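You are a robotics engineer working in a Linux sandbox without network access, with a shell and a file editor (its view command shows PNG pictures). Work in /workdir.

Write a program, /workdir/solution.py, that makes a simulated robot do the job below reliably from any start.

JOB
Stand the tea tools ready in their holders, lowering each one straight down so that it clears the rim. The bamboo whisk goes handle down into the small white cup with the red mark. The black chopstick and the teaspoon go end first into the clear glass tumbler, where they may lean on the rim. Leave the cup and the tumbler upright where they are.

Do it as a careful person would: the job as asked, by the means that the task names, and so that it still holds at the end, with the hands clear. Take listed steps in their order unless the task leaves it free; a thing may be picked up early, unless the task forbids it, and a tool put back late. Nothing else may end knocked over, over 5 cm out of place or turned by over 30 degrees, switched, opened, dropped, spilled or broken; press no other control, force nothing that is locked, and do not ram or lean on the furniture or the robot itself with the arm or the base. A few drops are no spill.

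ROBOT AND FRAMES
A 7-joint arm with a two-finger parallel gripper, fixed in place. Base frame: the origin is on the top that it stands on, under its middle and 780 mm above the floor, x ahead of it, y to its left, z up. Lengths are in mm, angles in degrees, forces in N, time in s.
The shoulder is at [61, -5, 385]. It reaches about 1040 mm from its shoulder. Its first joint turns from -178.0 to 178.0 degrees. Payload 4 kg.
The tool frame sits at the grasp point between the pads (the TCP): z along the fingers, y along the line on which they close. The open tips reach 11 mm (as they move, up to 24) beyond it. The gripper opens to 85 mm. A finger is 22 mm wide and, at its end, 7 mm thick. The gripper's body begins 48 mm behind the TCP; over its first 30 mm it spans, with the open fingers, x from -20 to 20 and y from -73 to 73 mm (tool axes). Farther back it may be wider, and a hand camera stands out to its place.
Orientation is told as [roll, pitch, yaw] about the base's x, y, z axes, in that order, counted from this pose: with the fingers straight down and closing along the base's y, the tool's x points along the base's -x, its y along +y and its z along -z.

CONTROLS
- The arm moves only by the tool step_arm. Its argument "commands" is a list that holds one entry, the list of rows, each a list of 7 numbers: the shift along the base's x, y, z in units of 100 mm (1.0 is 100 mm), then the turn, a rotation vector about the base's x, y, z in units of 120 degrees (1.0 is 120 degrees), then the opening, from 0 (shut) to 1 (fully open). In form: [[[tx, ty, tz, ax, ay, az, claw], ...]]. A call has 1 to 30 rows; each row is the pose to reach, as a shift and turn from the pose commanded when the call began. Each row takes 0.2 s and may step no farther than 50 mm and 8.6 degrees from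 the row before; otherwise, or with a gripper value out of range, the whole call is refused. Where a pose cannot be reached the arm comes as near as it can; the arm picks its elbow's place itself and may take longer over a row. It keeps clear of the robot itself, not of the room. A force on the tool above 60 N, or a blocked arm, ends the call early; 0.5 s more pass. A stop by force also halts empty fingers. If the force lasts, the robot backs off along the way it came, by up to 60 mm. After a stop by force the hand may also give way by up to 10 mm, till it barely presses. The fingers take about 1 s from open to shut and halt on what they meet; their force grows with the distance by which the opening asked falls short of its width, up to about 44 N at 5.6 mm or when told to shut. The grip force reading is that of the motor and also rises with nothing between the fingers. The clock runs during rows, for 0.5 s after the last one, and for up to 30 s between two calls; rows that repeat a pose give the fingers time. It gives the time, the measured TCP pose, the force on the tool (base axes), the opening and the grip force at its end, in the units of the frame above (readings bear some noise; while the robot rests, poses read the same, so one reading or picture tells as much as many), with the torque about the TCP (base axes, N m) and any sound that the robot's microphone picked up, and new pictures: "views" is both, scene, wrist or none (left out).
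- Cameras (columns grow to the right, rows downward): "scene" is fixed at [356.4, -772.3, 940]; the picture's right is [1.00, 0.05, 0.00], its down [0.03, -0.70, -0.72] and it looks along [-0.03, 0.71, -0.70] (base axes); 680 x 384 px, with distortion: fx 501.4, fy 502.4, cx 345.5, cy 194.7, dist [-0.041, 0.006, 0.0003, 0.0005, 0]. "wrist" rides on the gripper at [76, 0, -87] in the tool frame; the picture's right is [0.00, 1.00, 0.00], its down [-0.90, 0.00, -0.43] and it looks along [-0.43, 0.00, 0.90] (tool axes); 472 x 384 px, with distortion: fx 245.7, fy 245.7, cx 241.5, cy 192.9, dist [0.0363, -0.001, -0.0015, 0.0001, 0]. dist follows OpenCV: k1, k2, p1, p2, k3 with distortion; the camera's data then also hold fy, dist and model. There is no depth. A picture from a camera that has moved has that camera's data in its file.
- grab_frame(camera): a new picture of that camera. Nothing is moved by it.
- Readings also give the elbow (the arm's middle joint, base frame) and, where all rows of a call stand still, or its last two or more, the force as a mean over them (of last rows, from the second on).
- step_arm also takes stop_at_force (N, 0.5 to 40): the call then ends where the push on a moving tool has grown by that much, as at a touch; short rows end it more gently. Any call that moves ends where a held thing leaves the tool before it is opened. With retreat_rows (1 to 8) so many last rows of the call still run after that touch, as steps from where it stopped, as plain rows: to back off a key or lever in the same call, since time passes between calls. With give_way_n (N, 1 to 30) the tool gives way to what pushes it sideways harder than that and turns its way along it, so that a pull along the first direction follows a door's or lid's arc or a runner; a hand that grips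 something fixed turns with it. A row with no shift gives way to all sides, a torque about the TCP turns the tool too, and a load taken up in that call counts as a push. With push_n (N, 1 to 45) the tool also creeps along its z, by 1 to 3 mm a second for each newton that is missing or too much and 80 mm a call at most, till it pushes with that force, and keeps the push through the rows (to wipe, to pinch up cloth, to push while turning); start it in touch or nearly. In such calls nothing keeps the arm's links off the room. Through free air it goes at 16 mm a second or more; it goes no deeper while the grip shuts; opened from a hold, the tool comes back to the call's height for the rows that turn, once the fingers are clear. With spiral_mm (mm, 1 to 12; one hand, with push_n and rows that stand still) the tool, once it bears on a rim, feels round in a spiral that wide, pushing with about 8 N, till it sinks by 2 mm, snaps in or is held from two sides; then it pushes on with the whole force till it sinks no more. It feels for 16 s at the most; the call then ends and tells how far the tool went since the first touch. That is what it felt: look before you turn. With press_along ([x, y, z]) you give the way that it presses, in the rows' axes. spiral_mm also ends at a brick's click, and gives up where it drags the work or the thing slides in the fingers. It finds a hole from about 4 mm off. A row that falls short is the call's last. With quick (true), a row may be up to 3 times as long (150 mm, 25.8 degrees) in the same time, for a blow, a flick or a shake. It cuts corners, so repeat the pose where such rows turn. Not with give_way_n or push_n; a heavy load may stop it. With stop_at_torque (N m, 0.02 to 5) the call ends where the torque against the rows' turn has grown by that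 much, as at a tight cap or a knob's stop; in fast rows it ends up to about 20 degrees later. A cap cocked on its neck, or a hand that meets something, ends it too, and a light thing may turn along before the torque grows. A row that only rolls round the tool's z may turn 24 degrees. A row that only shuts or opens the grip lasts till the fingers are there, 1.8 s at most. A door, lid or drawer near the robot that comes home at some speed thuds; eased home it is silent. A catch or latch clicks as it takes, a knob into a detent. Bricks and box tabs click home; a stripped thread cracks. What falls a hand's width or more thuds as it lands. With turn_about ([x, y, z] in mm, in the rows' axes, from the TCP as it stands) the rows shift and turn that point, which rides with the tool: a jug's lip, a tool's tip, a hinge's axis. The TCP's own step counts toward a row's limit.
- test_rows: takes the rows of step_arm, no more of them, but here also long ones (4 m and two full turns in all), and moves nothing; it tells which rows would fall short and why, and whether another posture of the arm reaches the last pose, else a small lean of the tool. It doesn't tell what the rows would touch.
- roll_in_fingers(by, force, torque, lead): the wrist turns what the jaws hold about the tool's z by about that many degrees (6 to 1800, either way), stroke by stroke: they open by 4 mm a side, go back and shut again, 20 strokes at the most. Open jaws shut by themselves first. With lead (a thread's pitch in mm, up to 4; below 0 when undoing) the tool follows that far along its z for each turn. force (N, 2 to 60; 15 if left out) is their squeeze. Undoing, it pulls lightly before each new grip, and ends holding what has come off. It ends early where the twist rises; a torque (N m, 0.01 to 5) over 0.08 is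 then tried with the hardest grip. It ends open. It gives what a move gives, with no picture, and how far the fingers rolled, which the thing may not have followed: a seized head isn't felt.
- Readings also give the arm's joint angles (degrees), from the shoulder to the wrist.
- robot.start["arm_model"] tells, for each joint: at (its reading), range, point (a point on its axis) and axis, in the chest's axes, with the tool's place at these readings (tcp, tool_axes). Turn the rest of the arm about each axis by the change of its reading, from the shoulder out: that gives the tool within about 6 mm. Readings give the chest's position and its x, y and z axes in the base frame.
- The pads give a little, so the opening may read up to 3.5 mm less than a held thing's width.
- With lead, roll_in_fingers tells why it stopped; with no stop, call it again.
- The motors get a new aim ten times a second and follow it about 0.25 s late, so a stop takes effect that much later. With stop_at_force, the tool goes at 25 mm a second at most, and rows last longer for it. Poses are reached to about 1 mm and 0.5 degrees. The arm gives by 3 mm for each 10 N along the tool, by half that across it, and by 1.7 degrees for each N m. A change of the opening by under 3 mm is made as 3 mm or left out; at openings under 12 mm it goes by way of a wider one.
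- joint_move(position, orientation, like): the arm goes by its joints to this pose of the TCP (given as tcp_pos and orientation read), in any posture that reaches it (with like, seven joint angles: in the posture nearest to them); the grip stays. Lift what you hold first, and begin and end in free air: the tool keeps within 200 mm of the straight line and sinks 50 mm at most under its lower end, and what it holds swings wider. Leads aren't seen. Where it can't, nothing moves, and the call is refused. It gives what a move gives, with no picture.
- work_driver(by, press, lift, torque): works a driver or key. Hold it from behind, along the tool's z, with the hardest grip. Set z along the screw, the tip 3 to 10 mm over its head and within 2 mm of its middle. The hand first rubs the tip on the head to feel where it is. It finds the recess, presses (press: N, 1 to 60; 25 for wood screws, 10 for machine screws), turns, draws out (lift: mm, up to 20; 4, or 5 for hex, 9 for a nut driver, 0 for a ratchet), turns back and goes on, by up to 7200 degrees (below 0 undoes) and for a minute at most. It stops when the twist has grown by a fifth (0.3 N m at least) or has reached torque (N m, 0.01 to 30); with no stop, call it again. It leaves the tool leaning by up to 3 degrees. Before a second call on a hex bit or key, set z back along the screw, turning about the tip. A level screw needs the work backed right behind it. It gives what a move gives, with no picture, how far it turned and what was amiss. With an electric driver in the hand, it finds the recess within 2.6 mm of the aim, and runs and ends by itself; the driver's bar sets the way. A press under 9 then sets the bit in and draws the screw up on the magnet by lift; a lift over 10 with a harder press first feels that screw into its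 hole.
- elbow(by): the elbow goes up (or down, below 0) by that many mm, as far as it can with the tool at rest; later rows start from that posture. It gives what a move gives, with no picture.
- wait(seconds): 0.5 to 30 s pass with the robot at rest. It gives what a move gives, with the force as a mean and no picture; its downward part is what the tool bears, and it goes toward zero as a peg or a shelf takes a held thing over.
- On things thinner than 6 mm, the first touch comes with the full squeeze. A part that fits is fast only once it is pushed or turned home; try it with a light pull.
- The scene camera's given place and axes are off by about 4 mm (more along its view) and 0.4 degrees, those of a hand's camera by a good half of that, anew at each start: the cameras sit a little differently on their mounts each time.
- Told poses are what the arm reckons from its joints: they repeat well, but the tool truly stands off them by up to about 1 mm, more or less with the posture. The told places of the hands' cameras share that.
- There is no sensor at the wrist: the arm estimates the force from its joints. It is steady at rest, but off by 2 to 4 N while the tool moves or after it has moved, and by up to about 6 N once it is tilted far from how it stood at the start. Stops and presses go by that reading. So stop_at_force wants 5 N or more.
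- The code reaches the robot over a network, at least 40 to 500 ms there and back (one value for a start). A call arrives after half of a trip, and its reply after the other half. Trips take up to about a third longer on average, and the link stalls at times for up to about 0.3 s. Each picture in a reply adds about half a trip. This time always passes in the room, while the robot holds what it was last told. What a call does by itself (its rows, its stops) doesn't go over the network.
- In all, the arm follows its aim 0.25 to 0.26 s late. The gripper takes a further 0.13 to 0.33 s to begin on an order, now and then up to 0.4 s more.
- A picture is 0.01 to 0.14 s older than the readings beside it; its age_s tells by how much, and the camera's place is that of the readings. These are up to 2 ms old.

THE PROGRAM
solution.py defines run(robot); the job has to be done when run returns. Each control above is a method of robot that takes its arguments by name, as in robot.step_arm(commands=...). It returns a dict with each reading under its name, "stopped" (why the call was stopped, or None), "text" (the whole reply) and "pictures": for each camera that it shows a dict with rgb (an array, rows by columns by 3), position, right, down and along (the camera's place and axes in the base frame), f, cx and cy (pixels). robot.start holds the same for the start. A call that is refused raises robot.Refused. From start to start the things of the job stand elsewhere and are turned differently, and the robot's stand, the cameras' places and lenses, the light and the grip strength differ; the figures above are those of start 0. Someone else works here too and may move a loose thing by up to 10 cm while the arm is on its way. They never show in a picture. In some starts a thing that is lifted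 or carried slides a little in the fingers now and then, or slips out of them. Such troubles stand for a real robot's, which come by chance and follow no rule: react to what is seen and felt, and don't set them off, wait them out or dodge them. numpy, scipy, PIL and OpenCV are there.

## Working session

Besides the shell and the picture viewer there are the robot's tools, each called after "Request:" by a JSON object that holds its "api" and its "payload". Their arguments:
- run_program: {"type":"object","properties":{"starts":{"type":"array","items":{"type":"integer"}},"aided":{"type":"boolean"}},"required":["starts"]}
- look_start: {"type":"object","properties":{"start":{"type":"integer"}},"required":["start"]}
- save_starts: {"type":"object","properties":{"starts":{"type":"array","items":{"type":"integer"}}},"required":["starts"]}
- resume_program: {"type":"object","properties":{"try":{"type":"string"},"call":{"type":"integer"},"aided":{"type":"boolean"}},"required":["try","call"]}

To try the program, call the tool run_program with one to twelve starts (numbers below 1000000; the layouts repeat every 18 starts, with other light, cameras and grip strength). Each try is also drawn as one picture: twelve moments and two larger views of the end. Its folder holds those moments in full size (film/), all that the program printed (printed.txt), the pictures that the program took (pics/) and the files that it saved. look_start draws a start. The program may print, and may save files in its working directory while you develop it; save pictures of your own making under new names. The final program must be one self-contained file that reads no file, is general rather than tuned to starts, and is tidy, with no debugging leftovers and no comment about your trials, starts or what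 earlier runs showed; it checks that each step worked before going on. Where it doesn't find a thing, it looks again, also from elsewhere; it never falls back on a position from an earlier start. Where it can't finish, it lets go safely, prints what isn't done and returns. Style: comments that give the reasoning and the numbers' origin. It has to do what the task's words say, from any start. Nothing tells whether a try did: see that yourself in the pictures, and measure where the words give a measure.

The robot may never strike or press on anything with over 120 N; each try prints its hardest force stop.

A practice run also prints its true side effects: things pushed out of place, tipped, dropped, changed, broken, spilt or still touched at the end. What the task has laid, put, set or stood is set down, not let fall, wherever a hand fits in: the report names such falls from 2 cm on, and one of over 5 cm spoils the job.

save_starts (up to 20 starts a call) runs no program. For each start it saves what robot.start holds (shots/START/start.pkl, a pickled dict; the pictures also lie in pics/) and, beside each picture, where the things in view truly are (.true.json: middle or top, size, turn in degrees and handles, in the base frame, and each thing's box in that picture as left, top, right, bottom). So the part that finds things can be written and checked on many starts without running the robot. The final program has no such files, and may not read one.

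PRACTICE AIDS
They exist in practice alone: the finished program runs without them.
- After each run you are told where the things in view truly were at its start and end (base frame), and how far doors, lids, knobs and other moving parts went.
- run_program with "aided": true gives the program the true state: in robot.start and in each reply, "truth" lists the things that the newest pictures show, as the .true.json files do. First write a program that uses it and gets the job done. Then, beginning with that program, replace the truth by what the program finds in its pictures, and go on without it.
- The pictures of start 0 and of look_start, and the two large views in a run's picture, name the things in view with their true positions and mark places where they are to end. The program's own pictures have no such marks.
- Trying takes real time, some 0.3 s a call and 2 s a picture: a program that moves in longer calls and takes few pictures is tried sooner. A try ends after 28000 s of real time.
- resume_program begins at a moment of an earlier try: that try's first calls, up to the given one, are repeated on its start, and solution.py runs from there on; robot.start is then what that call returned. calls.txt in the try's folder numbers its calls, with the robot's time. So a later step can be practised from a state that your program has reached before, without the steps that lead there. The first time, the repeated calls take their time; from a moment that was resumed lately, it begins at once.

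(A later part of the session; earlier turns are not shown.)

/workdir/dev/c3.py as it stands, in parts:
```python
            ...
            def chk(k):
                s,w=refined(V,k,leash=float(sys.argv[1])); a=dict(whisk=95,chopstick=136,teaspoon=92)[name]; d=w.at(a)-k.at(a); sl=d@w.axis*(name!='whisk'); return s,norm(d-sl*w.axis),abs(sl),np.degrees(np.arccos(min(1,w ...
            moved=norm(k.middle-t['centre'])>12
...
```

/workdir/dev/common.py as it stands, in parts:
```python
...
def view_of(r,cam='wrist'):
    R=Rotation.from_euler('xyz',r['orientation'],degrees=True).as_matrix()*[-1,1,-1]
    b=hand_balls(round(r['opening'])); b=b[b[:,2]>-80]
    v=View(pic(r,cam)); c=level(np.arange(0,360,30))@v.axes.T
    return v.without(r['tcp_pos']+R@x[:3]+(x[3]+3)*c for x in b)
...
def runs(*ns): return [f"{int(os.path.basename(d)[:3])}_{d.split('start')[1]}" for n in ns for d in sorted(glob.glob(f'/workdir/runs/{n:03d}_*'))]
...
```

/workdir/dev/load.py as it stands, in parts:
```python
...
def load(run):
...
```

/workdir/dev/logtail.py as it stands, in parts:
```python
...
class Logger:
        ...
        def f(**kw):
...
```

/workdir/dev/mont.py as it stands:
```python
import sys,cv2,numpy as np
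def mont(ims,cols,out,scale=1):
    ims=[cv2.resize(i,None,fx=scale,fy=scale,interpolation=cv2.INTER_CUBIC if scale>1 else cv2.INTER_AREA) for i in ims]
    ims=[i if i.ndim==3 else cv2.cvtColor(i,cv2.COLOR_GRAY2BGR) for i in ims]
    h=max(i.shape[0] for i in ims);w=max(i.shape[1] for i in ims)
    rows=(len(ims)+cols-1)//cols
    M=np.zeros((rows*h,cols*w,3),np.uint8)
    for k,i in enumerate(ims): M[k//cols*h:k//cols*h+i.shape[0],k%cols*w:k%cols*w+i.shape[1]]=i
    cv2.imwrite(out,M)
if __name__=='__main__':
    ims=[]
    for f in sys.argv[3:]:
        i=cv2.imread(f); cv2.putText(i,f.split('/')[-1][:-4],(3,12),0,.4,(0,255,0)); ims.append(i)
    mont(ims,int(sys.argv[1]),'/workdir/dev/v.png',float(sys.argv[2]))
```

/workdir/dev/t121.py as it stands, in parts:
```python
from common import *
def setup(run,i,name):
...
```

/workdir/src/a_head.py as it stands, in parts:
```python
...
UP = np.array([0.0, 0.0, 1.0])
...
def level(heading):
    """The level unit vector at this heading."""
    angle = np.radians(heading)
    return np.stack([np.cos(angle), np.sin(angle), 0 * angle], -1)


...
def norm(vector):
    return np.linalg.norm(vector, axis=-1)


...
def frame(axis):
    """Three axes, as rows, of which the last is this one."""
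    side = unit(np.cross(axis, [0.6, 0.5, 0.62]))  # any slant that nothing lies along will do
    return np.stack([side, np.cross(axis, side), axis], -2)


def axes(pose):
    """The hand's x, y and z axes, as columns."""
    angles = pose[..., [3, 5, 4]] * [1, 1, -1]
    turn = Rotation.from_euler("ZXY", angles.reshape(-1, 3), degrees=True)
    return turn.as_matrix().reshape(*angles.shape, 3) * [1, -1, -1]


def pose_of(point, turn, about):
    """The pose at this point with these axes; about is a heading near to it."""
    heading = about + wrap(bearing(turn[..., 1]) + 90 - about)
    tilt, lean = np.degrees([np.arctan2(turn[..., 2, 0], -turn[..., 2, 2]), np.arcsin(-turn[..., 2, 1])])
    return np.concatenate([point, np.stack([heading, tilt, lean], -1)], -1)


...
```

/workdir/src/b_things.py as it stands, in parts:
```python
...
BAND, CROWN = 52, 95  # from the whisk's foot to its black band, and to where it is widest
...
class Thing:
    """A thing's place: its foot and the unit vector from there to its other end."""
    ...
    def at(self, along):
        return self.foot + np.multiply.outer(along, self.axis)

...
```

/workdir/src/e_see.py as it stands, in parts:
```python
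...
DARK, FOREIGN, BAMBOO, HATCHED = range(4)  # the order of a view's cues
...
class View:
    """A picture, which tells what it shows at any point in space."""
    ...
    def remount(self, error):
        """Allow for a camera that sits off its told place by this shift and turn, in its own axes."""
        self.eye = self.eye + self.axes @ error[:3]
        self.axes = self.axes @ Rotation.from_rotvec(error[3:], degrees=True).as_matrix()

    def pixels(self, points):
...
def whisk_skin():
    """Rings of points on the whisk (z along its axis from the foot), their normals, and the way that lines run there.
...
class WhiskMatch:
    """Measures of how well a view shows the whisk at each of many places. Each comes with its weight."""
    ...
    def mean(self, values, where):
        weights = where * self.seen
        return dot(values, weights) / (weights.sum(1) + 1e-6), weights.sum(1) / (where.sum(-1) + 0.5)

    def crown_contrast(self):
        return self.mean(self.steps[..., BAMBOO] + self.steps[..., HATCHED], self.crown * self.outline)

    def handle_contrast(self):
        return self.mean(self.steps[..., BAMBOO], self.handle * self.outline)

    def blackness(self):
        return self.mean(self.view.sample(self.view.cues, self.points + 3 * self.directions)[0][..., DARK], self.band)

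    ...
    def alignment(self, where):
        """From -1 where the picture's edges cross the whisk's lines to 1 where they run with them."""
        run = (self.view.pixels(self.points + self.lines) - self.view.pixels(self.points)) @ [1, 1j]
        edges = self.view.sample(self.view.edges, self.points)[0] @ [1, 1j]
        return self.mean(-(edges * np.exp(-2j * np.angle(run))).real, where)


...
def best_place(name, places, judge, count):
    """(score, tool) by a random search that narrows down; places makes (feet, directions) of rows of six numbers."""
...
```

View /workdir/dev/v.png

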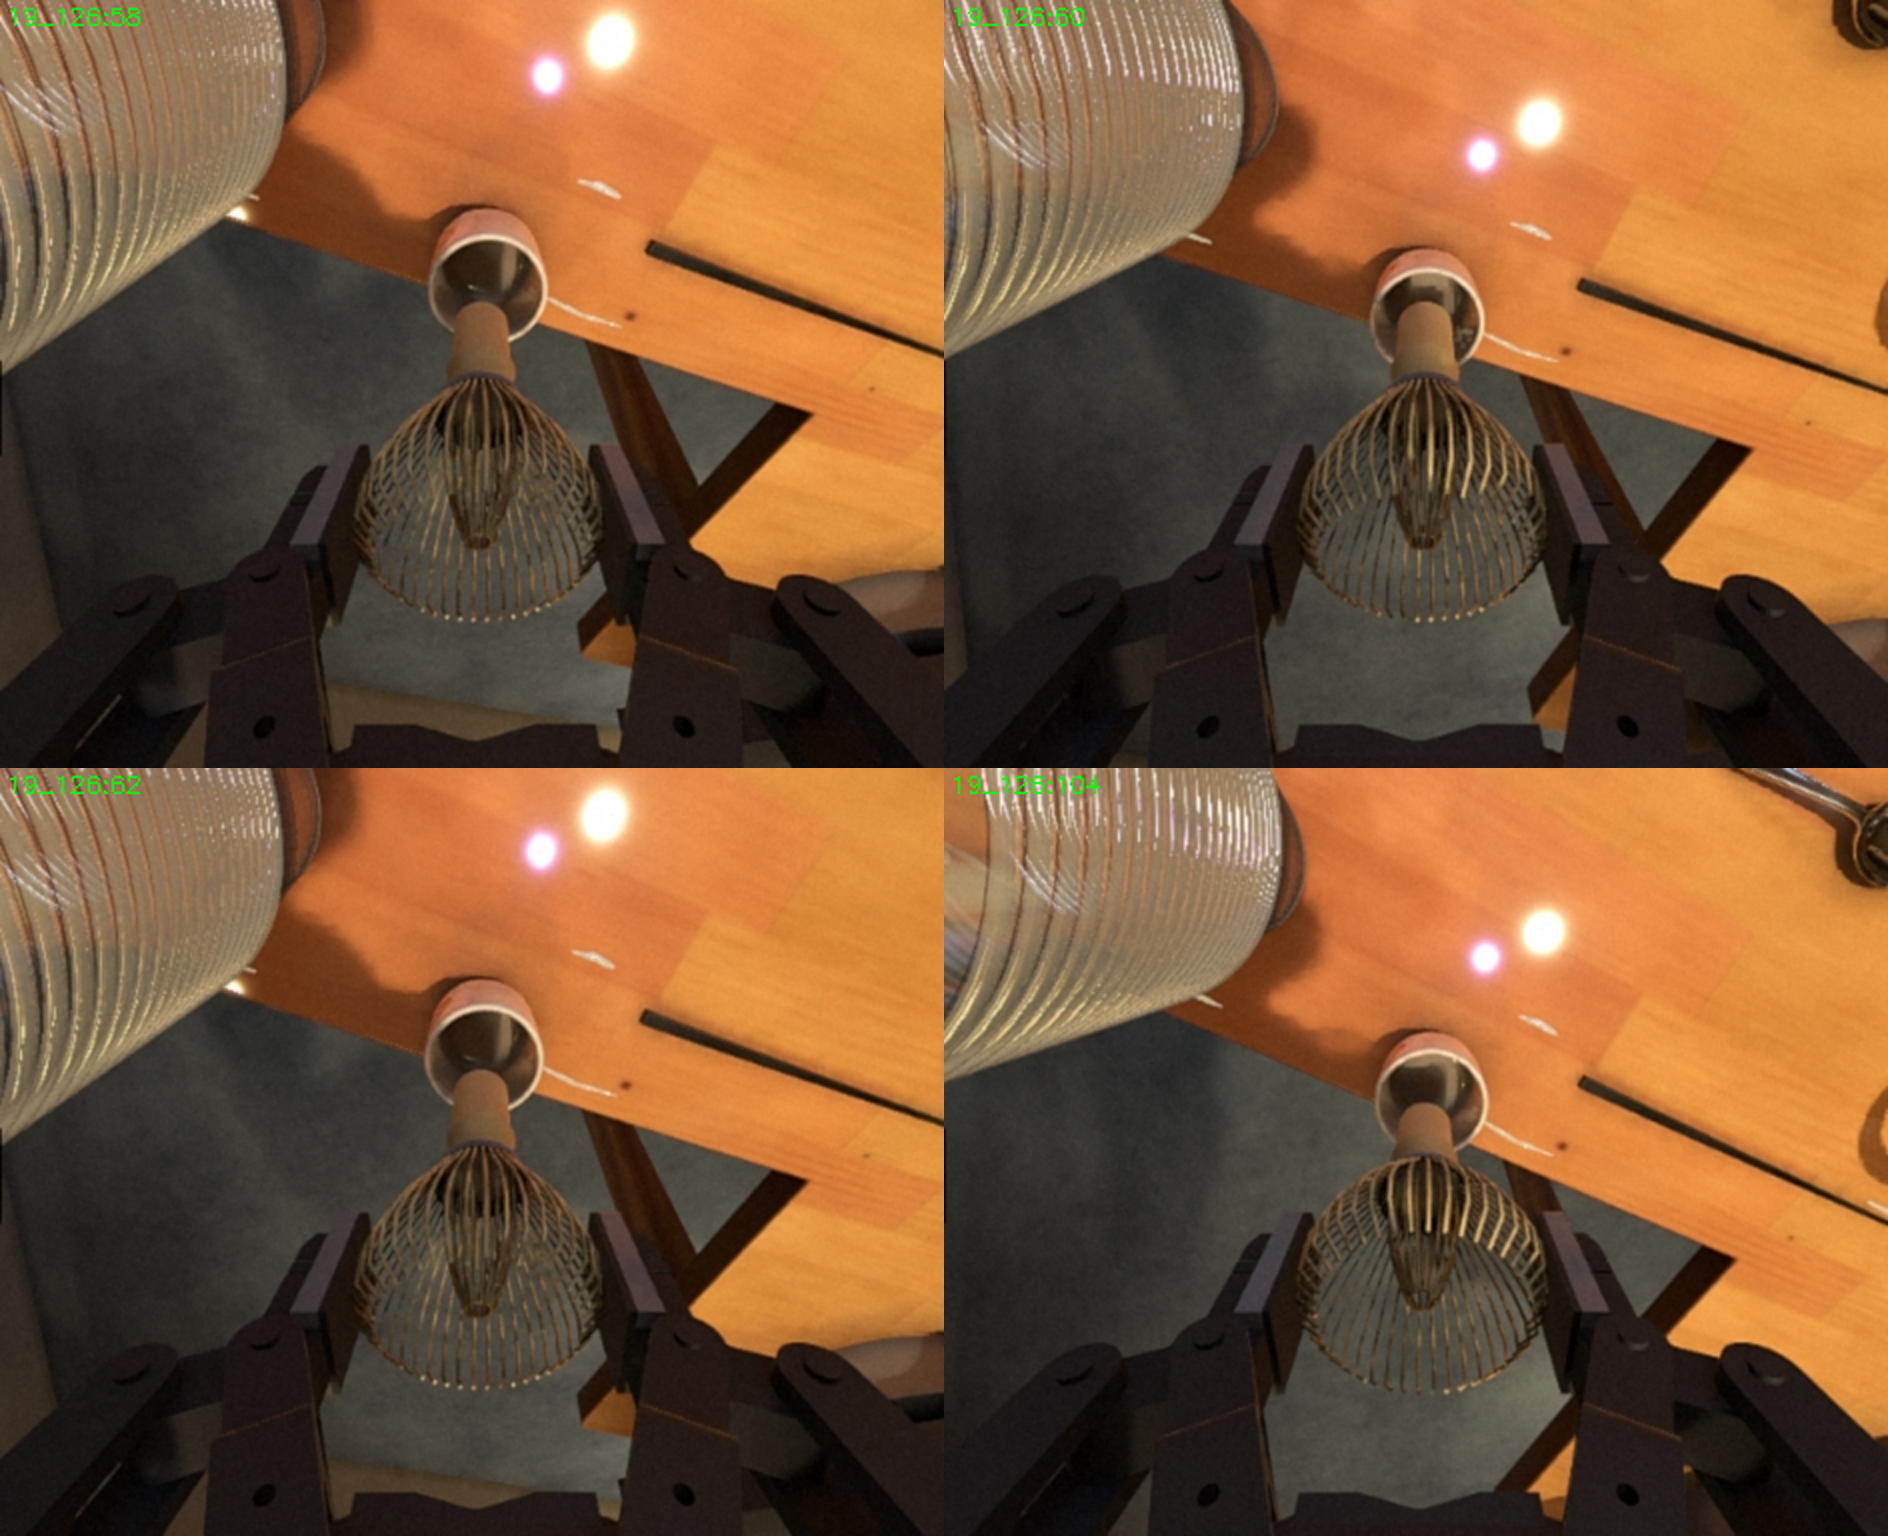

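```bash
cd /workdir && cat dev/held2.py dev/held.py | head -90; cat dev/base.py dev/common.py | head -80; grep -h ' held ' runs/*/notes.txt | wc -l; for f in runs/01[4-9]*/notes.txt; do grep ' held ' $f | sed "s|^|$(dirname $f | cut -d/ -f2) |" | awk '{print $1,$2,$(NF-5),$(NF-4),$(NF-3),$(NF-2),$(NF-1),$NF}'; done
```

```text
from held import *
import json
def replay_view(n):
    p=json.load(open(f'/workdir/runs/014_start58/pics/{n:03d}_wrist.json')); p['rgb']=cv2.imread(f'/workdir/runs/014_start58/pics/{n:03d}_wrist.png')[:,:,::-1].copy()
    q=[r for r in load('13_58') if 'wrist' in r['pictures']][0]['pictures']['wrist']; print(p.keys()) if 'position' not in p else 0
    return View({**q,**p})
def overlay(v,tool,lines,k=3.0):
    im=cv2.resize(np.uint8(255*(v.rgb[:,:,::-1]/255)**.6),None,fx=k,fy=k,interpolation=cv2.INTER_CUBIC); F=frame(tool.axis); c=level(np.arange(0,361,10))
    for l in lines:
        for s,r in l: cv2.polylines(im,[np.int32(((v.pixels(tool.foot+(c*r+s*UP)@F)+.5)*k-.5)*8)],False,(0,255,0),1,cv2.LINE_AA,3)
    return im[int(150*k):int(340*k),int(170*k):int(310*k)]
if __name__=='__main__':
  C=list(held_cases([9])); ims=[]
  S=[(replay_view(98),Thing('whisk',np.array([379.6,-268.9,30]),UP))]+[(view_of(r),Thing('whisk',r['tcp_pos']+5*R[:,2]-95*UP,UP)) for run,L,r,t,R in (C[1],C[7])]
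  for lines in ([],[OUTLINES['whisk']]):
    for v,t in S: ims.append(overlay(v,t,lines))
  mont(ims,3,'v.png')
from looks import *
def held_cases(ns):
  for run in runs(*ns):
    if not os.path.exists(rundir(run)+'/log.pkl'): continue
    L=load(run)
    for r in L:
        if 'wrist' in r['pictures'] and 50<r['opening']<60 and truth(r,'whisk'):
            t=truth(r,'whisk'); R=Rotation.from_euler('xyz',r['orientation'],degrees=True).as_matrix()*[-1,1,-1]
            yield run,L,r,t,R
if __name__=='__main__':
  ims=[]
  for run,L,r,t,R in held_cases([*map(int,sys.argv[1:])]):
    print(run,r['i'],r['tag'],np.round(r['orientation'][:2]),r['opening'],(R.T@(np.array(t['centre'])-r['tcp_pos'])).round(),t['tilt'],end=' | ')
    im=pic(r,'wrist')['rgb'][110:340,140:345,::-1]; im=np.uint8(255*(im/255)**.7); cv2.putText(im,f"{run}:{r['i']} t{t['tilt']}",(3,12),0,.4,(0,255,0)); ims.append(im)
  mont(ims[:24],6,'v.png')
import numpy as np, cv2, pickle
from scipy.spatial.transform import Rotation as Rot
R0=np.diag([-1.,1.,-1.])
def rot_of(r): return Rot.from_euler('xyz',r['orientation'],degrees=True).as_matrix()@R0
def rpy(R): return Rot.from_matrix(R@R0).as_euler('xyz',degrees=True)
def ori(r,p,y): return Rot.from_euler('xyz',[r,p,y],degrees=True).as_matrix()@R0
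class Arm:
    def __init__(s,robot):
        s.robot=robot; s.r=robot.start; s.p=np.array(s.r['tcp_pos']); s.R=rot_of(s.r); s.g=min(1,s.r['opening']/85); s.log=[]
    def rows(s,p,R,g,step=45,turn=8,hold=0):
        d=np.array(p,float)-s.p; w=Rot.from_matrix(R@s.R.T).as_rotvec(degrees=True)
        n=int(max(1,np.ceil(np.linalg.norm(d)/step),np.ceil(np.linalg.norm(w)/turn)))
        rows=[[*(d*i/n/100),*(w*i/n/120),g] for i in range(1,n+1)]
        return [[float(x) for x in r] for r in rows+[rows[-1]]*hold]
    def go(s,p=None,R=None,g=None,views=None,step=45,turn=8,hold=0,tag='',**kw):
        p=s.p if p is None else np.array(p,float); R=s.R if R is None else R; g=s.g if g is None else g
        if views: kw['views']=views
        r=s.robot.step_arm(commands=[s.rows(p,R,g,step,turn,hold)],**kw)
        s.r=r; s.g=g
        if r['stopped']: s.p=np.array(r['tcp_pos']); s.R=rot_of(r)
        else: s.p=p; s.R=R
        print(tag,'t',r['time'],'aim',np.round(p,1),np.round(rpy(R),1),'got',r['tcp_pos'],r['orientation'],'F',r['contact_force'],'open',r['opening'],r['gripper_force'],r['stopped'],r['joint angles'])
        s.log.append(dict(r,tag=tag))
        return r
    def save(s,name='log.pkl'): pickle.dump(s.log,open(name,'wb'))
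def thing(r,name):
    for t in r['truth'] if isinstance(r['truth'],list) else r['truth']['things']:
        if t['name']==name: return t
def att(h,t=0,r=0):
    """heading of tool x, tilt of the fingers toward the heading, roll about heading"""
    return Rot.from_euler('ZXY',[h,r,-t],degrees=True).as_matrix()@np.diag([1.,-1.,-1.])
import sys,time,glob,os; sys.path.insert(0,'/workdir/dev')
from load import *
from mont import mont
exec(''.join(open(f).read() for f in sorted(glob.glob('/workdir/src/[a-h]_*.py'))))
NAMES={'bamboo whisk':'whisk','teaspoon':'teaspoon','chopstick':'chopstick','small cup':'cup','sake cup':'cup','tumbler':'tumbler','plastic cup':'cup stack','steel mixing bowl':'mixing bowl','tea bowl':'tea bowl','small dish':'dish'}
def view_of(r,cam='wrist'):
    R=Rotation.from_euler('xyz',r['orientation'],degrees=True).as_matrix()*[-1,1,-1]
    b=hand_balls(round(r['opening'])); b=b[b[:,2]>-80]
    v=View(pic(r,cam)); c=level(np.arange(0,360,30))@v.axes.T
    return v.without(r['tcp_pos']+R@x[:3]+(x[3]+3)*c for x in b)
def groups(L):
    out=[]
    for r in L[1:]:
        if 'wrist' not in r['pictures']: continue
        if out and out[-1][0]==r['tag'] and (r['tag']=='survey' or len(out[-1][1])<3): out[-1][1].append(r)
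        else: out.append((r['tag'],[r]))
    return out
def truth(r,name):
    for t in r['truth']:
        if NAMES.get(t['name'])==name and ('centre' in t or name in('cup','tumbler')): return t
def fixed(L):
    d={}
    for r in L:
        for n in('cup','tumbler','cup stack','mixing bowl'):
            t=truth(r,n) if 'truth' in r else None
            if t and n not in d: d[n]=[np.r_[t.get('centre',t.get('top'))[:2],0]]; yaw=t['yaw'] if n=='cup stack' else locals().get('yaw')
    R=Rotation.from_euler('z',yaw+135,degrees=True); k=d['cup stack'][0]
    for n,l in (('mixing bowl',[(578,-266)]),('dish',[(633,-33),(698,-96)]),('tea bowl',[(685,69),(787,-3)])): d[n]=[k+R.apply([x-574,y-175,0]) for x,y in l]
    return d
def runs(*ns): return [f"{int(os.path.basename(d)[:3])}_{d.split('start')[1]}" for n in ns for d in sorted(glob.glob(f'/workdir/runs/{n:03d}_*'))]
class Dummy: pass
def scene_at(ev):
    sc=Scene(None); sc.inland+=100; sc.known={k:Thing(*t) for k,t in ev['known'].items()}; sc.obstacles=[Thing(*t) for t in ev['obstacles']]; return sc
def views_at(L,ev,n=3):
    prev=max([e['i'] for e in L[0]['events'] if e['i']<ev['i'] and e['args'][0] in('look','survey','close')]+[0])
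    rs=[r for r in L[prev+1:ev['i']+1] if 'wrist' in r['pictures']][-n:]; V=[view_of(r) for r in rs]
    for v in V: v.remount(ev['mount'])
    return rs,V
def fmt(a): return f"<{a.middle[0]:.0f},{a.middle[1]:.0f},{a.middle[2]:.0f} t{np.degrees(np.arccos(np.clip(a.axis[2],-1,1))):.0f} h{bearing(-a.axis):.0f}>"
118
015_start33 59 t107 held <whisk 440,-28,84 t0 h-180>
015_start33 61 t112 held <whisk 668,114,143 t0 h-180>
015_start33 63 t114 held <whisk 690,254,123 t0 h-180>
015_start33 115 t202 held <whisk 441,-29,84 t0 h180>
015_start33 117 t207 held <whisk 668,114,178 t0 h180>
015_start33 119 t210 held <whisk 690,254,123 t0 h180>
015_start33 146 t263 held <whisk 442,-25,84 t0 h180>
015_start33 148 t267 held <whisk 668,114,143 t0 h180>
015_start33 150 t270 held <whisk 690,254,123 t0 h180>
015_start37 60 t136 held <whisk 507,7,84 t0 h-180>
015_start37 62 t140 held <whisk 466,98,123 t0 h180>
015_start37 64 t143 held <whisk 448,138,123 t0 h180>
015_start72 55 t102 held <whisk 510,39,84 t0 h-180>
015_start72 57 t106 held <whisk 494,124,123 t0 h180>
015_start72 59 t108 held <whisk 486,162,123 t0 h180>
015_start72 84 t154 held <whisk 512,40,84 t0 h-180>
015_start72 86 t158 held <whisk 494,124,123 t0 h-180>
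015_start72 88 t160 held <whisk 486,162,123 t0 h-180>
015_start72 113 t207 held <whisk 510,37,84 t0 h-180>
015_start72 115 t211 held <whisk 494,124,123 t0 h-180>
015_start72 117 t213 held <whisk 486,162,123 t0 h-180>
015_start72 145 t264 held <whisk 511,39,84 t0 h-180>
015_start72 147 t267 held <whisk 494,124,123 t0 h-180>
015_start72 149 t269 held <whisk 486,162,123 t0 h-180>
015_start72 174 t315 held <whisk 509,41,84 t0 h180>
015_start72 176 t318 held <whisk 493,124,123 t0 h180>
015_start72 178 t320 held <whisk 486,162,123 t0 h180>
015_start72 207 t370 held <whisk 510,41,84 t0 h-180>
015_start72 209 t374 held <whisk 494,125,123 t0 h-180>
015_start72 211 t376 held <whisk 486,162,123 t0 h-180>
015_start72 236 t421 held <whisk 511,42,84 t0 h-180>
015_start72 238 t425 held <whisk 494,125,123 t0 h-180>
015_start72 240 t427 held <whisk 486,162,123 t0 h-180>
016_start100 59 666,245,121 t2 h-166> [-1.1 0.7 -1.5]
016_start101 60 t1 h-52> [ 1.5 -0.9 -2.3]
016_start102 60 668,247,123 t1 h152> [-1.7 -0.6 0.1]
016_start103 85 741,421,125 t4 h-117> [-6.7 -2.4 1.8]
016_start103 88 t3 h-20> [ 0.6 -0.5 0.1]
016_start58 60 670,-314,123 t5 h49> [5.2 5.9 0.6]
016_start58 62 668,-315,123 t1 h143> [-0.3 1.8 0.1]
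017_start104 193 673,266,124 t5 h165> [-5.5 -1.1 1.4]
017_start105 60 693,256,122 t2 h-108> [-0. -2.1 -1.2]
017_start105 157 row 5: the held thing left
017_start106 85 t2 h-93> [ 2.3 -4.3 -2.9]
017_start107 57 h-109> [ -4.8 -20.1 2. ]
017_start107 59 t4 h85> [ 0.9 7.9 -0.8]
017_start107 61 t3 h-65> [ 3.1 -3.6 1.4]
017_start107 155 row 3: the held thing left
017_start108 59 486,162,122 t3 h101> [-0.8 2.3 -0.8]
017_start109 63 452,135,121 t2 h-141> [-1.3 -4.1 -2.1]
017_start110 92 t2 h-55> [ 3.6 -2.1 -1.9]
017_start111 58 741,270,124 t6 h-132> [-3.4 -8.2 1.6]
017_start111 60 739,275,123 t2 h-58> [-0.1 -0.3 -0.3]
018_start112 59 t1 h61> [ 1.1 0.6 -0.5]
018_start113 121 t5 h-40> [ 3.7 -3.7 -4.1]
018_start114 60 765,178,123 t1 h-45> [-1.1 -0.9 0.4]
018_start114 166 row 6: the held thing left
018_start115 83 650,305,123 t4 h-97> [-2.3 -6.8 0.4]
018_start115 86 t0 h147> [ 0.1 -0.1 -0.6]
018_start115 135 row 5: the held thing left
018_start116 64 t2 h57> [ 0.7 1.8 -1.1]
018_start117 62 t6 h-11> [ 9.4 -3.9 0.3]
018_start117 64 742,216,125 t2 h63> [0.9 1.5 1.6]
018_start118 60 665,243,122 t3 h-122> [-2.5 -3.1 -0.7]
018_start119 63 737,195,125 t6 h-136> [-4.6 -6.7 1.9]
018_start119 65 738,198,124 t0 h-30> [-0.3 0.2 0.7]
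018_start119 178 row 4: the held thing left
018_start120 60 t1 h144> [-0.4 -0.7 1. ]
018_start121 59 t1 h-124> [-2.8 2.7 1. ]
018_start121 94 t1 h43> [ 0.7 -2. 0.3]
018_start121 128 613,72,119 t2 h-125> [-0.5 -1.3 0.9]
018_start121 160 613,70,119 t4 h72> [2. 3.4 1.2]
018_start121 192 592,73,118 t1 h-114> [-0.1 -0.6 0.2]
018_start121 227 t2 h-142> [ 0.5 -4.4 3.2]
018_start121 262 595,52,119 t3 h145> [-2. 3.1 1.3]
018_start121 294 t1 h-55> [ 0.8 -1.5 1.1]
018_start121 445 597,53,120 t2 h-152> [-1.2 -0.6 1.7]
018_start121 478 t1 h145> [ 0. -1. 0.3]
018_start121 510 t2 h-85> [ 0.5 -2.2 0.3]
018_start121 543 t1 h-102> [ 2.2 -0.1 1.2]
018_start121 577 620,91,119 t1 h31> [2.1 1.2 1.3]
018_start121 609 t2 h-169> [-1.6 -2.7 3. ]
018_start121 641 623,91,118 t1 h177> [-1.2 0.5 -0.3]
018_start121 675 t7 h100> [-1.6 12.1 -0. ]
018_start121 677 t2 h12> [ 2.6 0.1 -0.5]
019_start122 64 t1 h130> [-0.8 0. -1. ]
019_start123 60 692,259,122 t2 h132> [-1.7 4.2 -0.7]
019_start124 84 h86> [ 0. 0.4 -0. ]
019_start124 134 row 3: the held thing left
019_start124 237 row 8: the held thing left
019_start125 60 671,349,124 t2 h99> [0.5 1.6 1.2]
019_start126 58 482,170,122 t7 h150> [-10.4 7.1 -0.6]
019_start126 60 h-27> [ 9.6 -5.3 1. ]
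019_start126 62 482,169,123 t7 h153> [-9.4 5.6 0.8]
019_start126 64 h-27> [ 9.3 -5.2 1. ]
019_start126 104 t0 h116> [ 0.4 0.5 -0.6]
019_start127 61 449,138,121 t1 h167> [-1.6 0.4 -1.8]
019_start128 61 832,116,123 t2 h92> [-1.8 2.2 -0.1]
019_start129 62 737,278,122 t2 h110> [-1.5 3.8 -1.1]
019_start139 58 t4 h-28> [ 4.3 -1.4 0.1]
019_start157 63 744,419,123 t3 h-117> [-3. -3.7 0.1]
```

```bash
cd /workdir/dev && cat > held4.py <<'E'
from common import *
def cases(*ns):
    for run in runs(*ns):
        L=load(run)
        for ev in L[0]['events']:
            if ev['args'][0]!='held': continue
            r=L[ev['i']]; v=view_of(r); v.remount(ev['mount'])
            R=Rotation.from_euler('xyz',r['orientation'],degrees=True).as_matrix()*[-1,1,-1]
            yield f"{run}:{ev['i']}",v,Thing(*ev['args'][1]),Thing(*ev['args'][3]),pose_of(np.array(r['tcp_pos']),R,0.),ev
def overlay(v,tools,k=3.0,key=''):
    im=cv2.resize(np.uint8(255*(v.rgb[:,:,::-1]/255)**.7),None,fx=k,fy=k,interpolation=cv2.INTER_CUBIC); c=level(np.arange(0,361,10))
    for tool,col in zip(tools,((255,0,0),(0,255,0),(0,0,255))):
        F=frame(tool.axis)
        for s,r in ((0,10.5),(52,11.5),(108,26)): cv2.polylines(im,[np.int32(((v.pixels(tool.foot+(c*r+s*UP)@F)+.5)*k-.5)*8)],False,col,1,cv2.LINE_AA,3)
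    im=im[int(110*k):int(335*k),int(170*k):int(310*k)].copy(); cv2.putText(im,key,(3,16),0,.6,(0,255,0)); return im
if __name__=='__main__':
    C=list(cases(16,17,18,19)); pickle.dump([(k,v.picture,v.open,ev['mount'],(m.foot,m.axis),(s.foot,s.axis),h) for k,v,m,s,h,ev in C],open('held.pkl','wb'))
    ims=[overlay(v,(m,s),key=k) for k,v,m,s,h,ev in C if norm((s.foot-m.foot)[:2])>5]
    print(len(ims)); mont(ims[:15],5,'v.png')
E
export OMP_NUM_THREADS=1; head -3 common.py; head -3 looks.py; sed -i 's/^from common import/from looks import/' held4.py; python3 held4.py
```

```text
import sys,time,glob,os; sys.path.insert(0,'/workdir/dev')
from load import *
from mont import mont
"""collect all close looks with truth; evaluate in-holder and on-counter scores"""
from crops import *
def cases(ns):
15
```

View /workdir/dev/v.png

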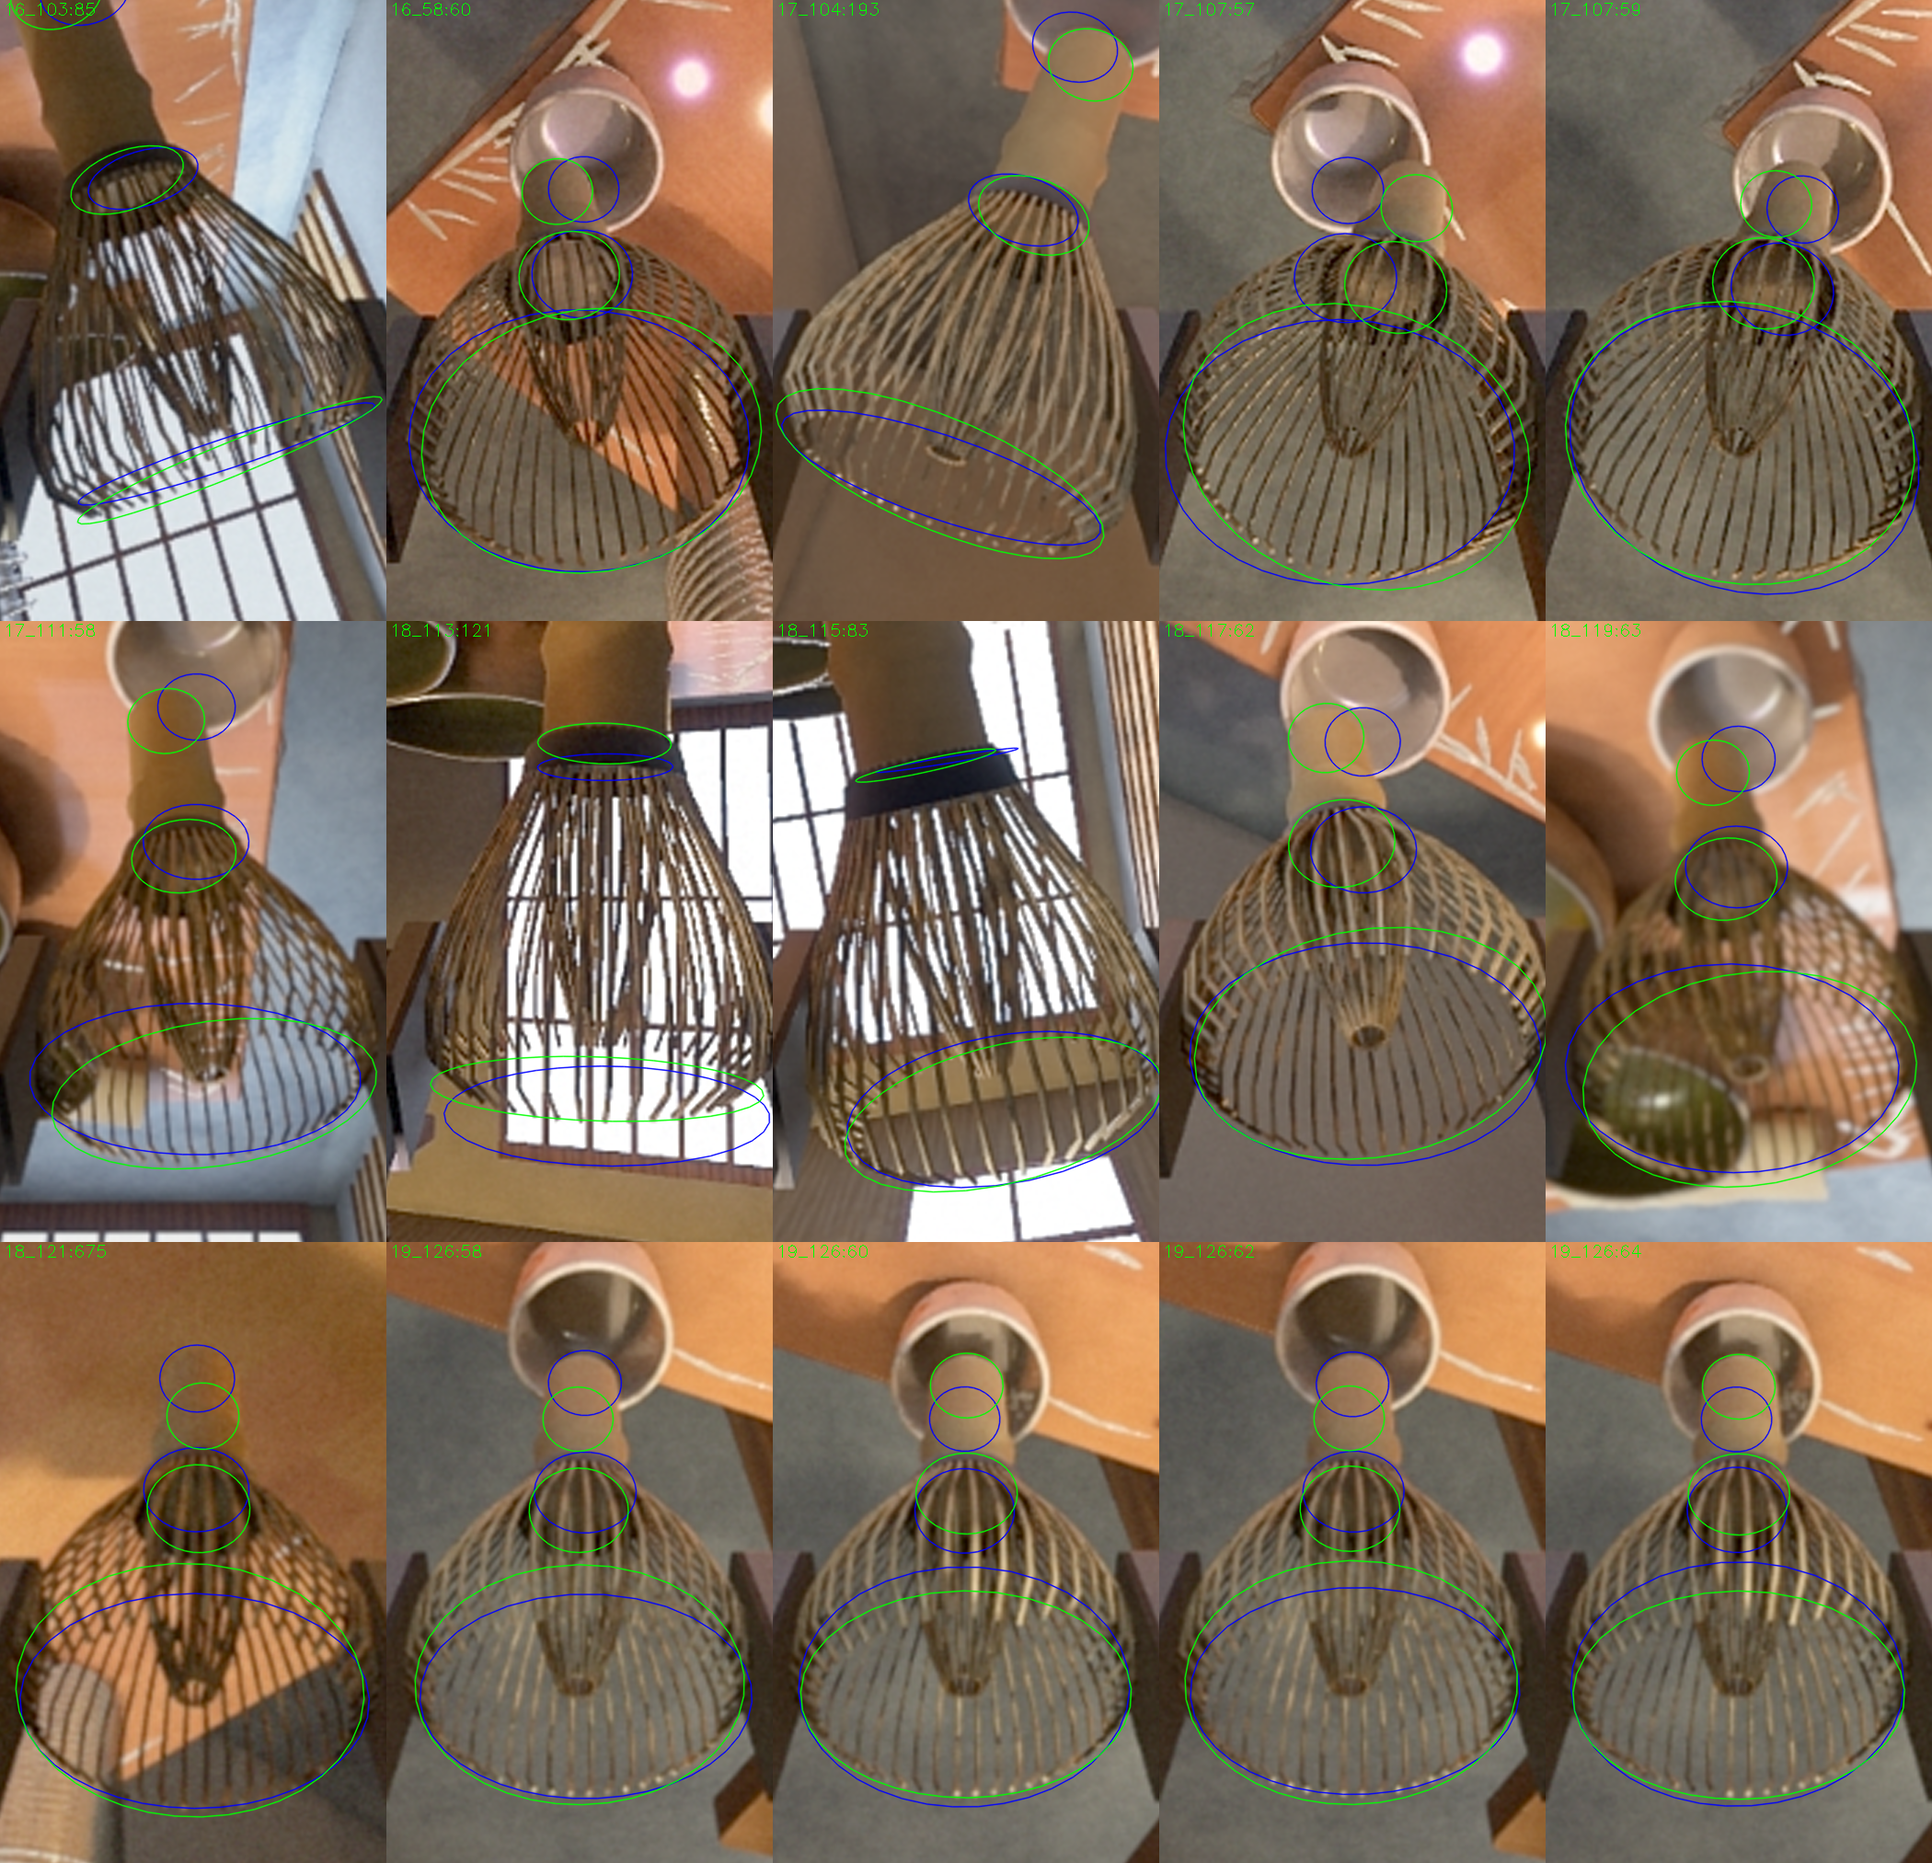

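```bash
cd /workdir/dev && cat > held5.py <<'E'
from held4 import *
def data():
    for k,p,o,mount,m,s,h in pickle.load(open('held.pkl','rb')):
        v=View(p); v.open=o; v.remount(mount); yield k,v,Thing('whisk',*m),Thing('whisk',*s),h
def meas(view,feet,directions):
    match = WhiskMatch(view, feet, directions, 2); along=whisk_skin()[0][:,2]
    return np.array([match.crown_contrast(), match.blackness(), match.alignment(match.tines), match.alignment(match.handle * match.outline),
       match.handle_contrast(), match.alignment((along==0)*match.outline), match.mean(match.steps[...,BAMBOO],(along==0)*match.outline)])[:,0]
def fit(view, whisk, hand, w, turn=np.inf):
    def places(tries):
        directions = Rotation.from_rotvec(1.8 * tries[:, 3:], degrees=True).apply(whisk.axis)
        return whisk.at(CROWN) + tries[:, :3] * [0.8, 0.3, 0.8] @ axes(hand).T - CROWN * directions, directions
    def judge(feet, directions):
        slide = norm(feet + CROWN * directions - whisk.at(CROWN))
        return w @ meas(view,feet,directions) - (slide / 60) ** 2 - norm(directions-whisk.axis)/turn
    return best_place("whisk", places, judge, 400)
if __name__=='__main__':
  np.set_printoptions(precision=2,suppress=True,linewidth=200)
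  for k,v,m,s,h in data():
    if norm((s.foot-m.foot)[:2])>5:
        M=meas(v,np.array([m.foot,s.foot]),np.array([m.axis,s.axis])); print(k,M[:,0],M[:,1],np.array([.25,.3,.3,.15,0,0,0])@M)
E
export OMP_NUM_THREADS=1; python3 held5.py
```

```text
16_103:85 [ 0.33  0.87  0.6   0.03  0.1  -0.2   0.16] [0.62 1.   0.69 0.87 0.31 0.71 0.19] [0.53 0.79]
16_58:60 [ 1.11  0.73  0.46 -0.05  0.05 -0.09  0.1 ] [1.13 0.86 0.58 0.63 0.54 0.86 0.86] [0.63 0.81]
17_104:193 [ 0.84  0.39  0.79 -0.05  0.07  0.03  0.23] [1.3  0.47 0.75 0.8  0.87 0.8  0.99] [0.56 0.81]
17_107:57 [ 0.87  0.35  0.3  -0.06  0.02  0.24  0.01] [1.17 0.89 0.5  0.26 0.17 0.2  0.38] [0.4  0.75]
17_107:59 [ 0.98  0.77  0.49  0.24 -0.04  0.16  0.01] [1.17 0.88 0.44 0.34 0.06 0.1  0.12] [0.66 0.74]
17_111:58 [ 0.46  0.69  0.41  0.03 -0.04  0.    0.01] [ 0.79  0.99  0.68  0.95 -0.01  0.94 -0.26] [0.45 0.85]
18_113:121 [0.18 1.   0.64 0.71 0.53 0.64 0.84] [0.79 1.   0.64 0.97 0.52 1.07 0.84] [0.64 0.83]
18_115:83 [0.78 0.78 0.65 0.27 0.14 0.26 0.15] [1.11 1.   0.74 1.12 0.49 1.28 0.69] [0.67 0.97]
18_117:62 [ 0.99  0.48  0.58 -0.16  0.06  0.11  0.22] [1.48 0.49 0.7  0.61 0.49 0.47 0.54] [0.54 0.82]
18_119:63 [0.53 0.55 0.32 0.16 0.06 0.09 0.2 ] [ 0.78  0.83  0.45  0.72 -0.11  0.74 -0.45] [0.42 0.69]
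18_121:675 [0.59 0.67 0.63 0.55 0.19 0.36 0.12] [ 0.62  0.92  0.63  0.34  0.02  0.04 -0.04] [0.62 0.67]
19_126:58 [1.02 0.35 0.57 0.51 0.35 0.85 0.24] [1.02 0.7  0.65 0.28 0.22 0.06 0.13] [0.61 0.7 ]
19_126:60 [ 0.89  0.79  0.55  0.19  0.17 -0.08  0.1 ] [ 1.13  0.51  0.65  0.77  0.27  1.07 -0.02] [0.65 0.74]
19_126:62 [0.95 0.38 0.6  0.62 0.37 1.1  0.23] [1.06 0.65 0.6  0.3  0.23 0.16 0.11] [0.63 0.69]
19_126:64 [ 0.94  0.74  0.52  0.21  0.18 -0.02  0.08] [ 1.17  0.54  0.67  0.75  0.27  1.13 -0.  ] [0.65 0.77]
```

```bash
cd /workdir/dev && cat > held6.py <<'E'
from held5 import *
np.set_printoptions(precision=1,suppress=True,linewidth=200)
D=list(data()); W={'old':([.25,.3,.3,.15,0,0,0],np.inf),'A':([.25,.2,.3,.15,0,.12,0],np.inf),'B':([.25,.15,.35,.15,0,.12,0],4),'C':([.25,.15,.35,.3,0,0,0],4)}
ref={}
for name in sys.argv[1:]:
    w,t=W[name]; out=[]; rnd=np.random.default_rng(1)
    for k,v,m,s,h in D:
        fs=[fit(v,m,h,np.array(w),t)[1]]
        for j in range(2):
            d=Rotation.from_rotvec(9*level(rnd.uniform(0,360)),degrees=True).apply(m.axis); g=Thing('whisk',m.at(CROWN)+axes(h)@(rnd.normal(0,2.5,3)*[1,0,1])-CROWN*d,d)
            fs.append(fit(v,g,h,np.array(w),t)[1])
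        out.append((k,[(f.foot,f.axis) for f in fs]))
    pickle.dump(out,open(f'h_{name}.pkl','wb'))
E
export OMP_NUM_THREADS=1 OPENBLAS_NUM_THREADS=1; (python3 held6.py old A & python3 held6.py B C; wait); cat > held7.py <<'E'
from held5 import *
np.set_printoptions(precision=1,suppress=True,linewidth=200)
D=list(data()); N=sys.argv[1:]; O={n:pickle.load(open(f'h_{n}.pkl','rb')) for n in N}
F=np.array([[[f[0] for f in fs] for k,fs in O[n]] for n in N]); ref=np.median(F.swapaxes(0,1).reshape(len(D),-1,3),1)
E=norm((F-ref[None,:,None])[...,:2])
for n,e in zip(N,E): print(n,e.mean().round(2),np.percentile(e,[50,90,97,100]),(e>5).sum(),[D[i][0] for i in np.nonzero((e>5).any(1))[0]])
E
python3 held7.py old A B C
```

```text
old 1.58 [ 0.4  4.  10.9 15.9] 16 ['16_100:59', '17_107:59', '18_121:675', '18_121:677', '19_126:58', '19_126:62']
A 0.52 [ 0.3  0.6  2.7 10.7] 4 ['18_121:227', '18_121:609']
B 0.47 [0.3 0.7 2.2 8.3] 2 ['18_121:609']
C 0.43 [0.3 0.8 1.5 3. ] 0 []
```

```bash
cd /workdir/dev && export OMP_NUM_THREADS=1 OPENBLAS_NUM_THREADS=1; sed -i "s/'C':(\[.25,.15,.35,.3,0,0,0\],4)/'C':([.25,.15,.35,.3,0,0,0],4),'D':([.25,.15,.35,.3,0,0,0],np.inf),'E':([.2,.15,.35,.3,0,0,0],8)/" held6.py; (python3 held6.py D & python3 held6.py E; wait); python3 held7.py old A B C D E; cat > held8.py <<'E'
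from held5 import *
O=dict(pickle.load(open('h_C.pkl','rb'))); ims=[]
for k,v,m,s,h in data():
    c=Thing('whisk',*O[k][0])
    if norm((c.foot-s.foot)[:2])>2.5 or k in('18_121:609','18_121:227','17_107:57'): ims.append(overlay(v,(s,c),key=k)); print(k,(c.foot-m.foot).round(),(s.foot-m.foot).round())
mont(ims[:15],5,'v.png',.8)
E
python3 held8.py
```

```text
old 1.6 [ 0.5  4.4 11.  15.7] 17 ['16_100:59', '17_107:57', '17_107:59', '18_121:675', '18_121:677', '19_126:58', '19_126:62']
A 0.55 [ 0.3  0.6  2.6 10.7] 4 ['18_121:227', '18_121:609']
B 0.49 [0.3 0.8 2.2 8.6] 2 ['18_121:609']
C 0.4 [0.3 0.8 1.6 3. ] 0 []
D 0.52 [ 0.3  0.7  1.  18.5] 2 ['16_100:59']
E 0.43 [ 0.3  0.5  0.8 18.5] 1 ['16_100:59']
17_107:57 [ -0. -18.   2.] [ -5. -20.   2.]
17_107:59 [5. 2. 1.] [ 1.  8. -1.]
18_121:227 [ 0. -5.  3.] [ 1. -4.  3.]
18_121:262 [2. 2. 1.] [-2.  3.  1.]
18_121:609 [-2. -4.  5.] [-2. -3.  3.]
18_121:675 [-1.  1.  1.] [-2. 12. -0.]
18_121:677 [ 2. -9.  1.] [ 3.  0. -1.]
19_123:60 [-0.  1. -0.] [-2.  4. -1.]
19_126:58 [-0.  1.  0.] [-10.   7.  -1.]
19_126:62 [-0. -0.  1.] [-9.  6.  1.]
```

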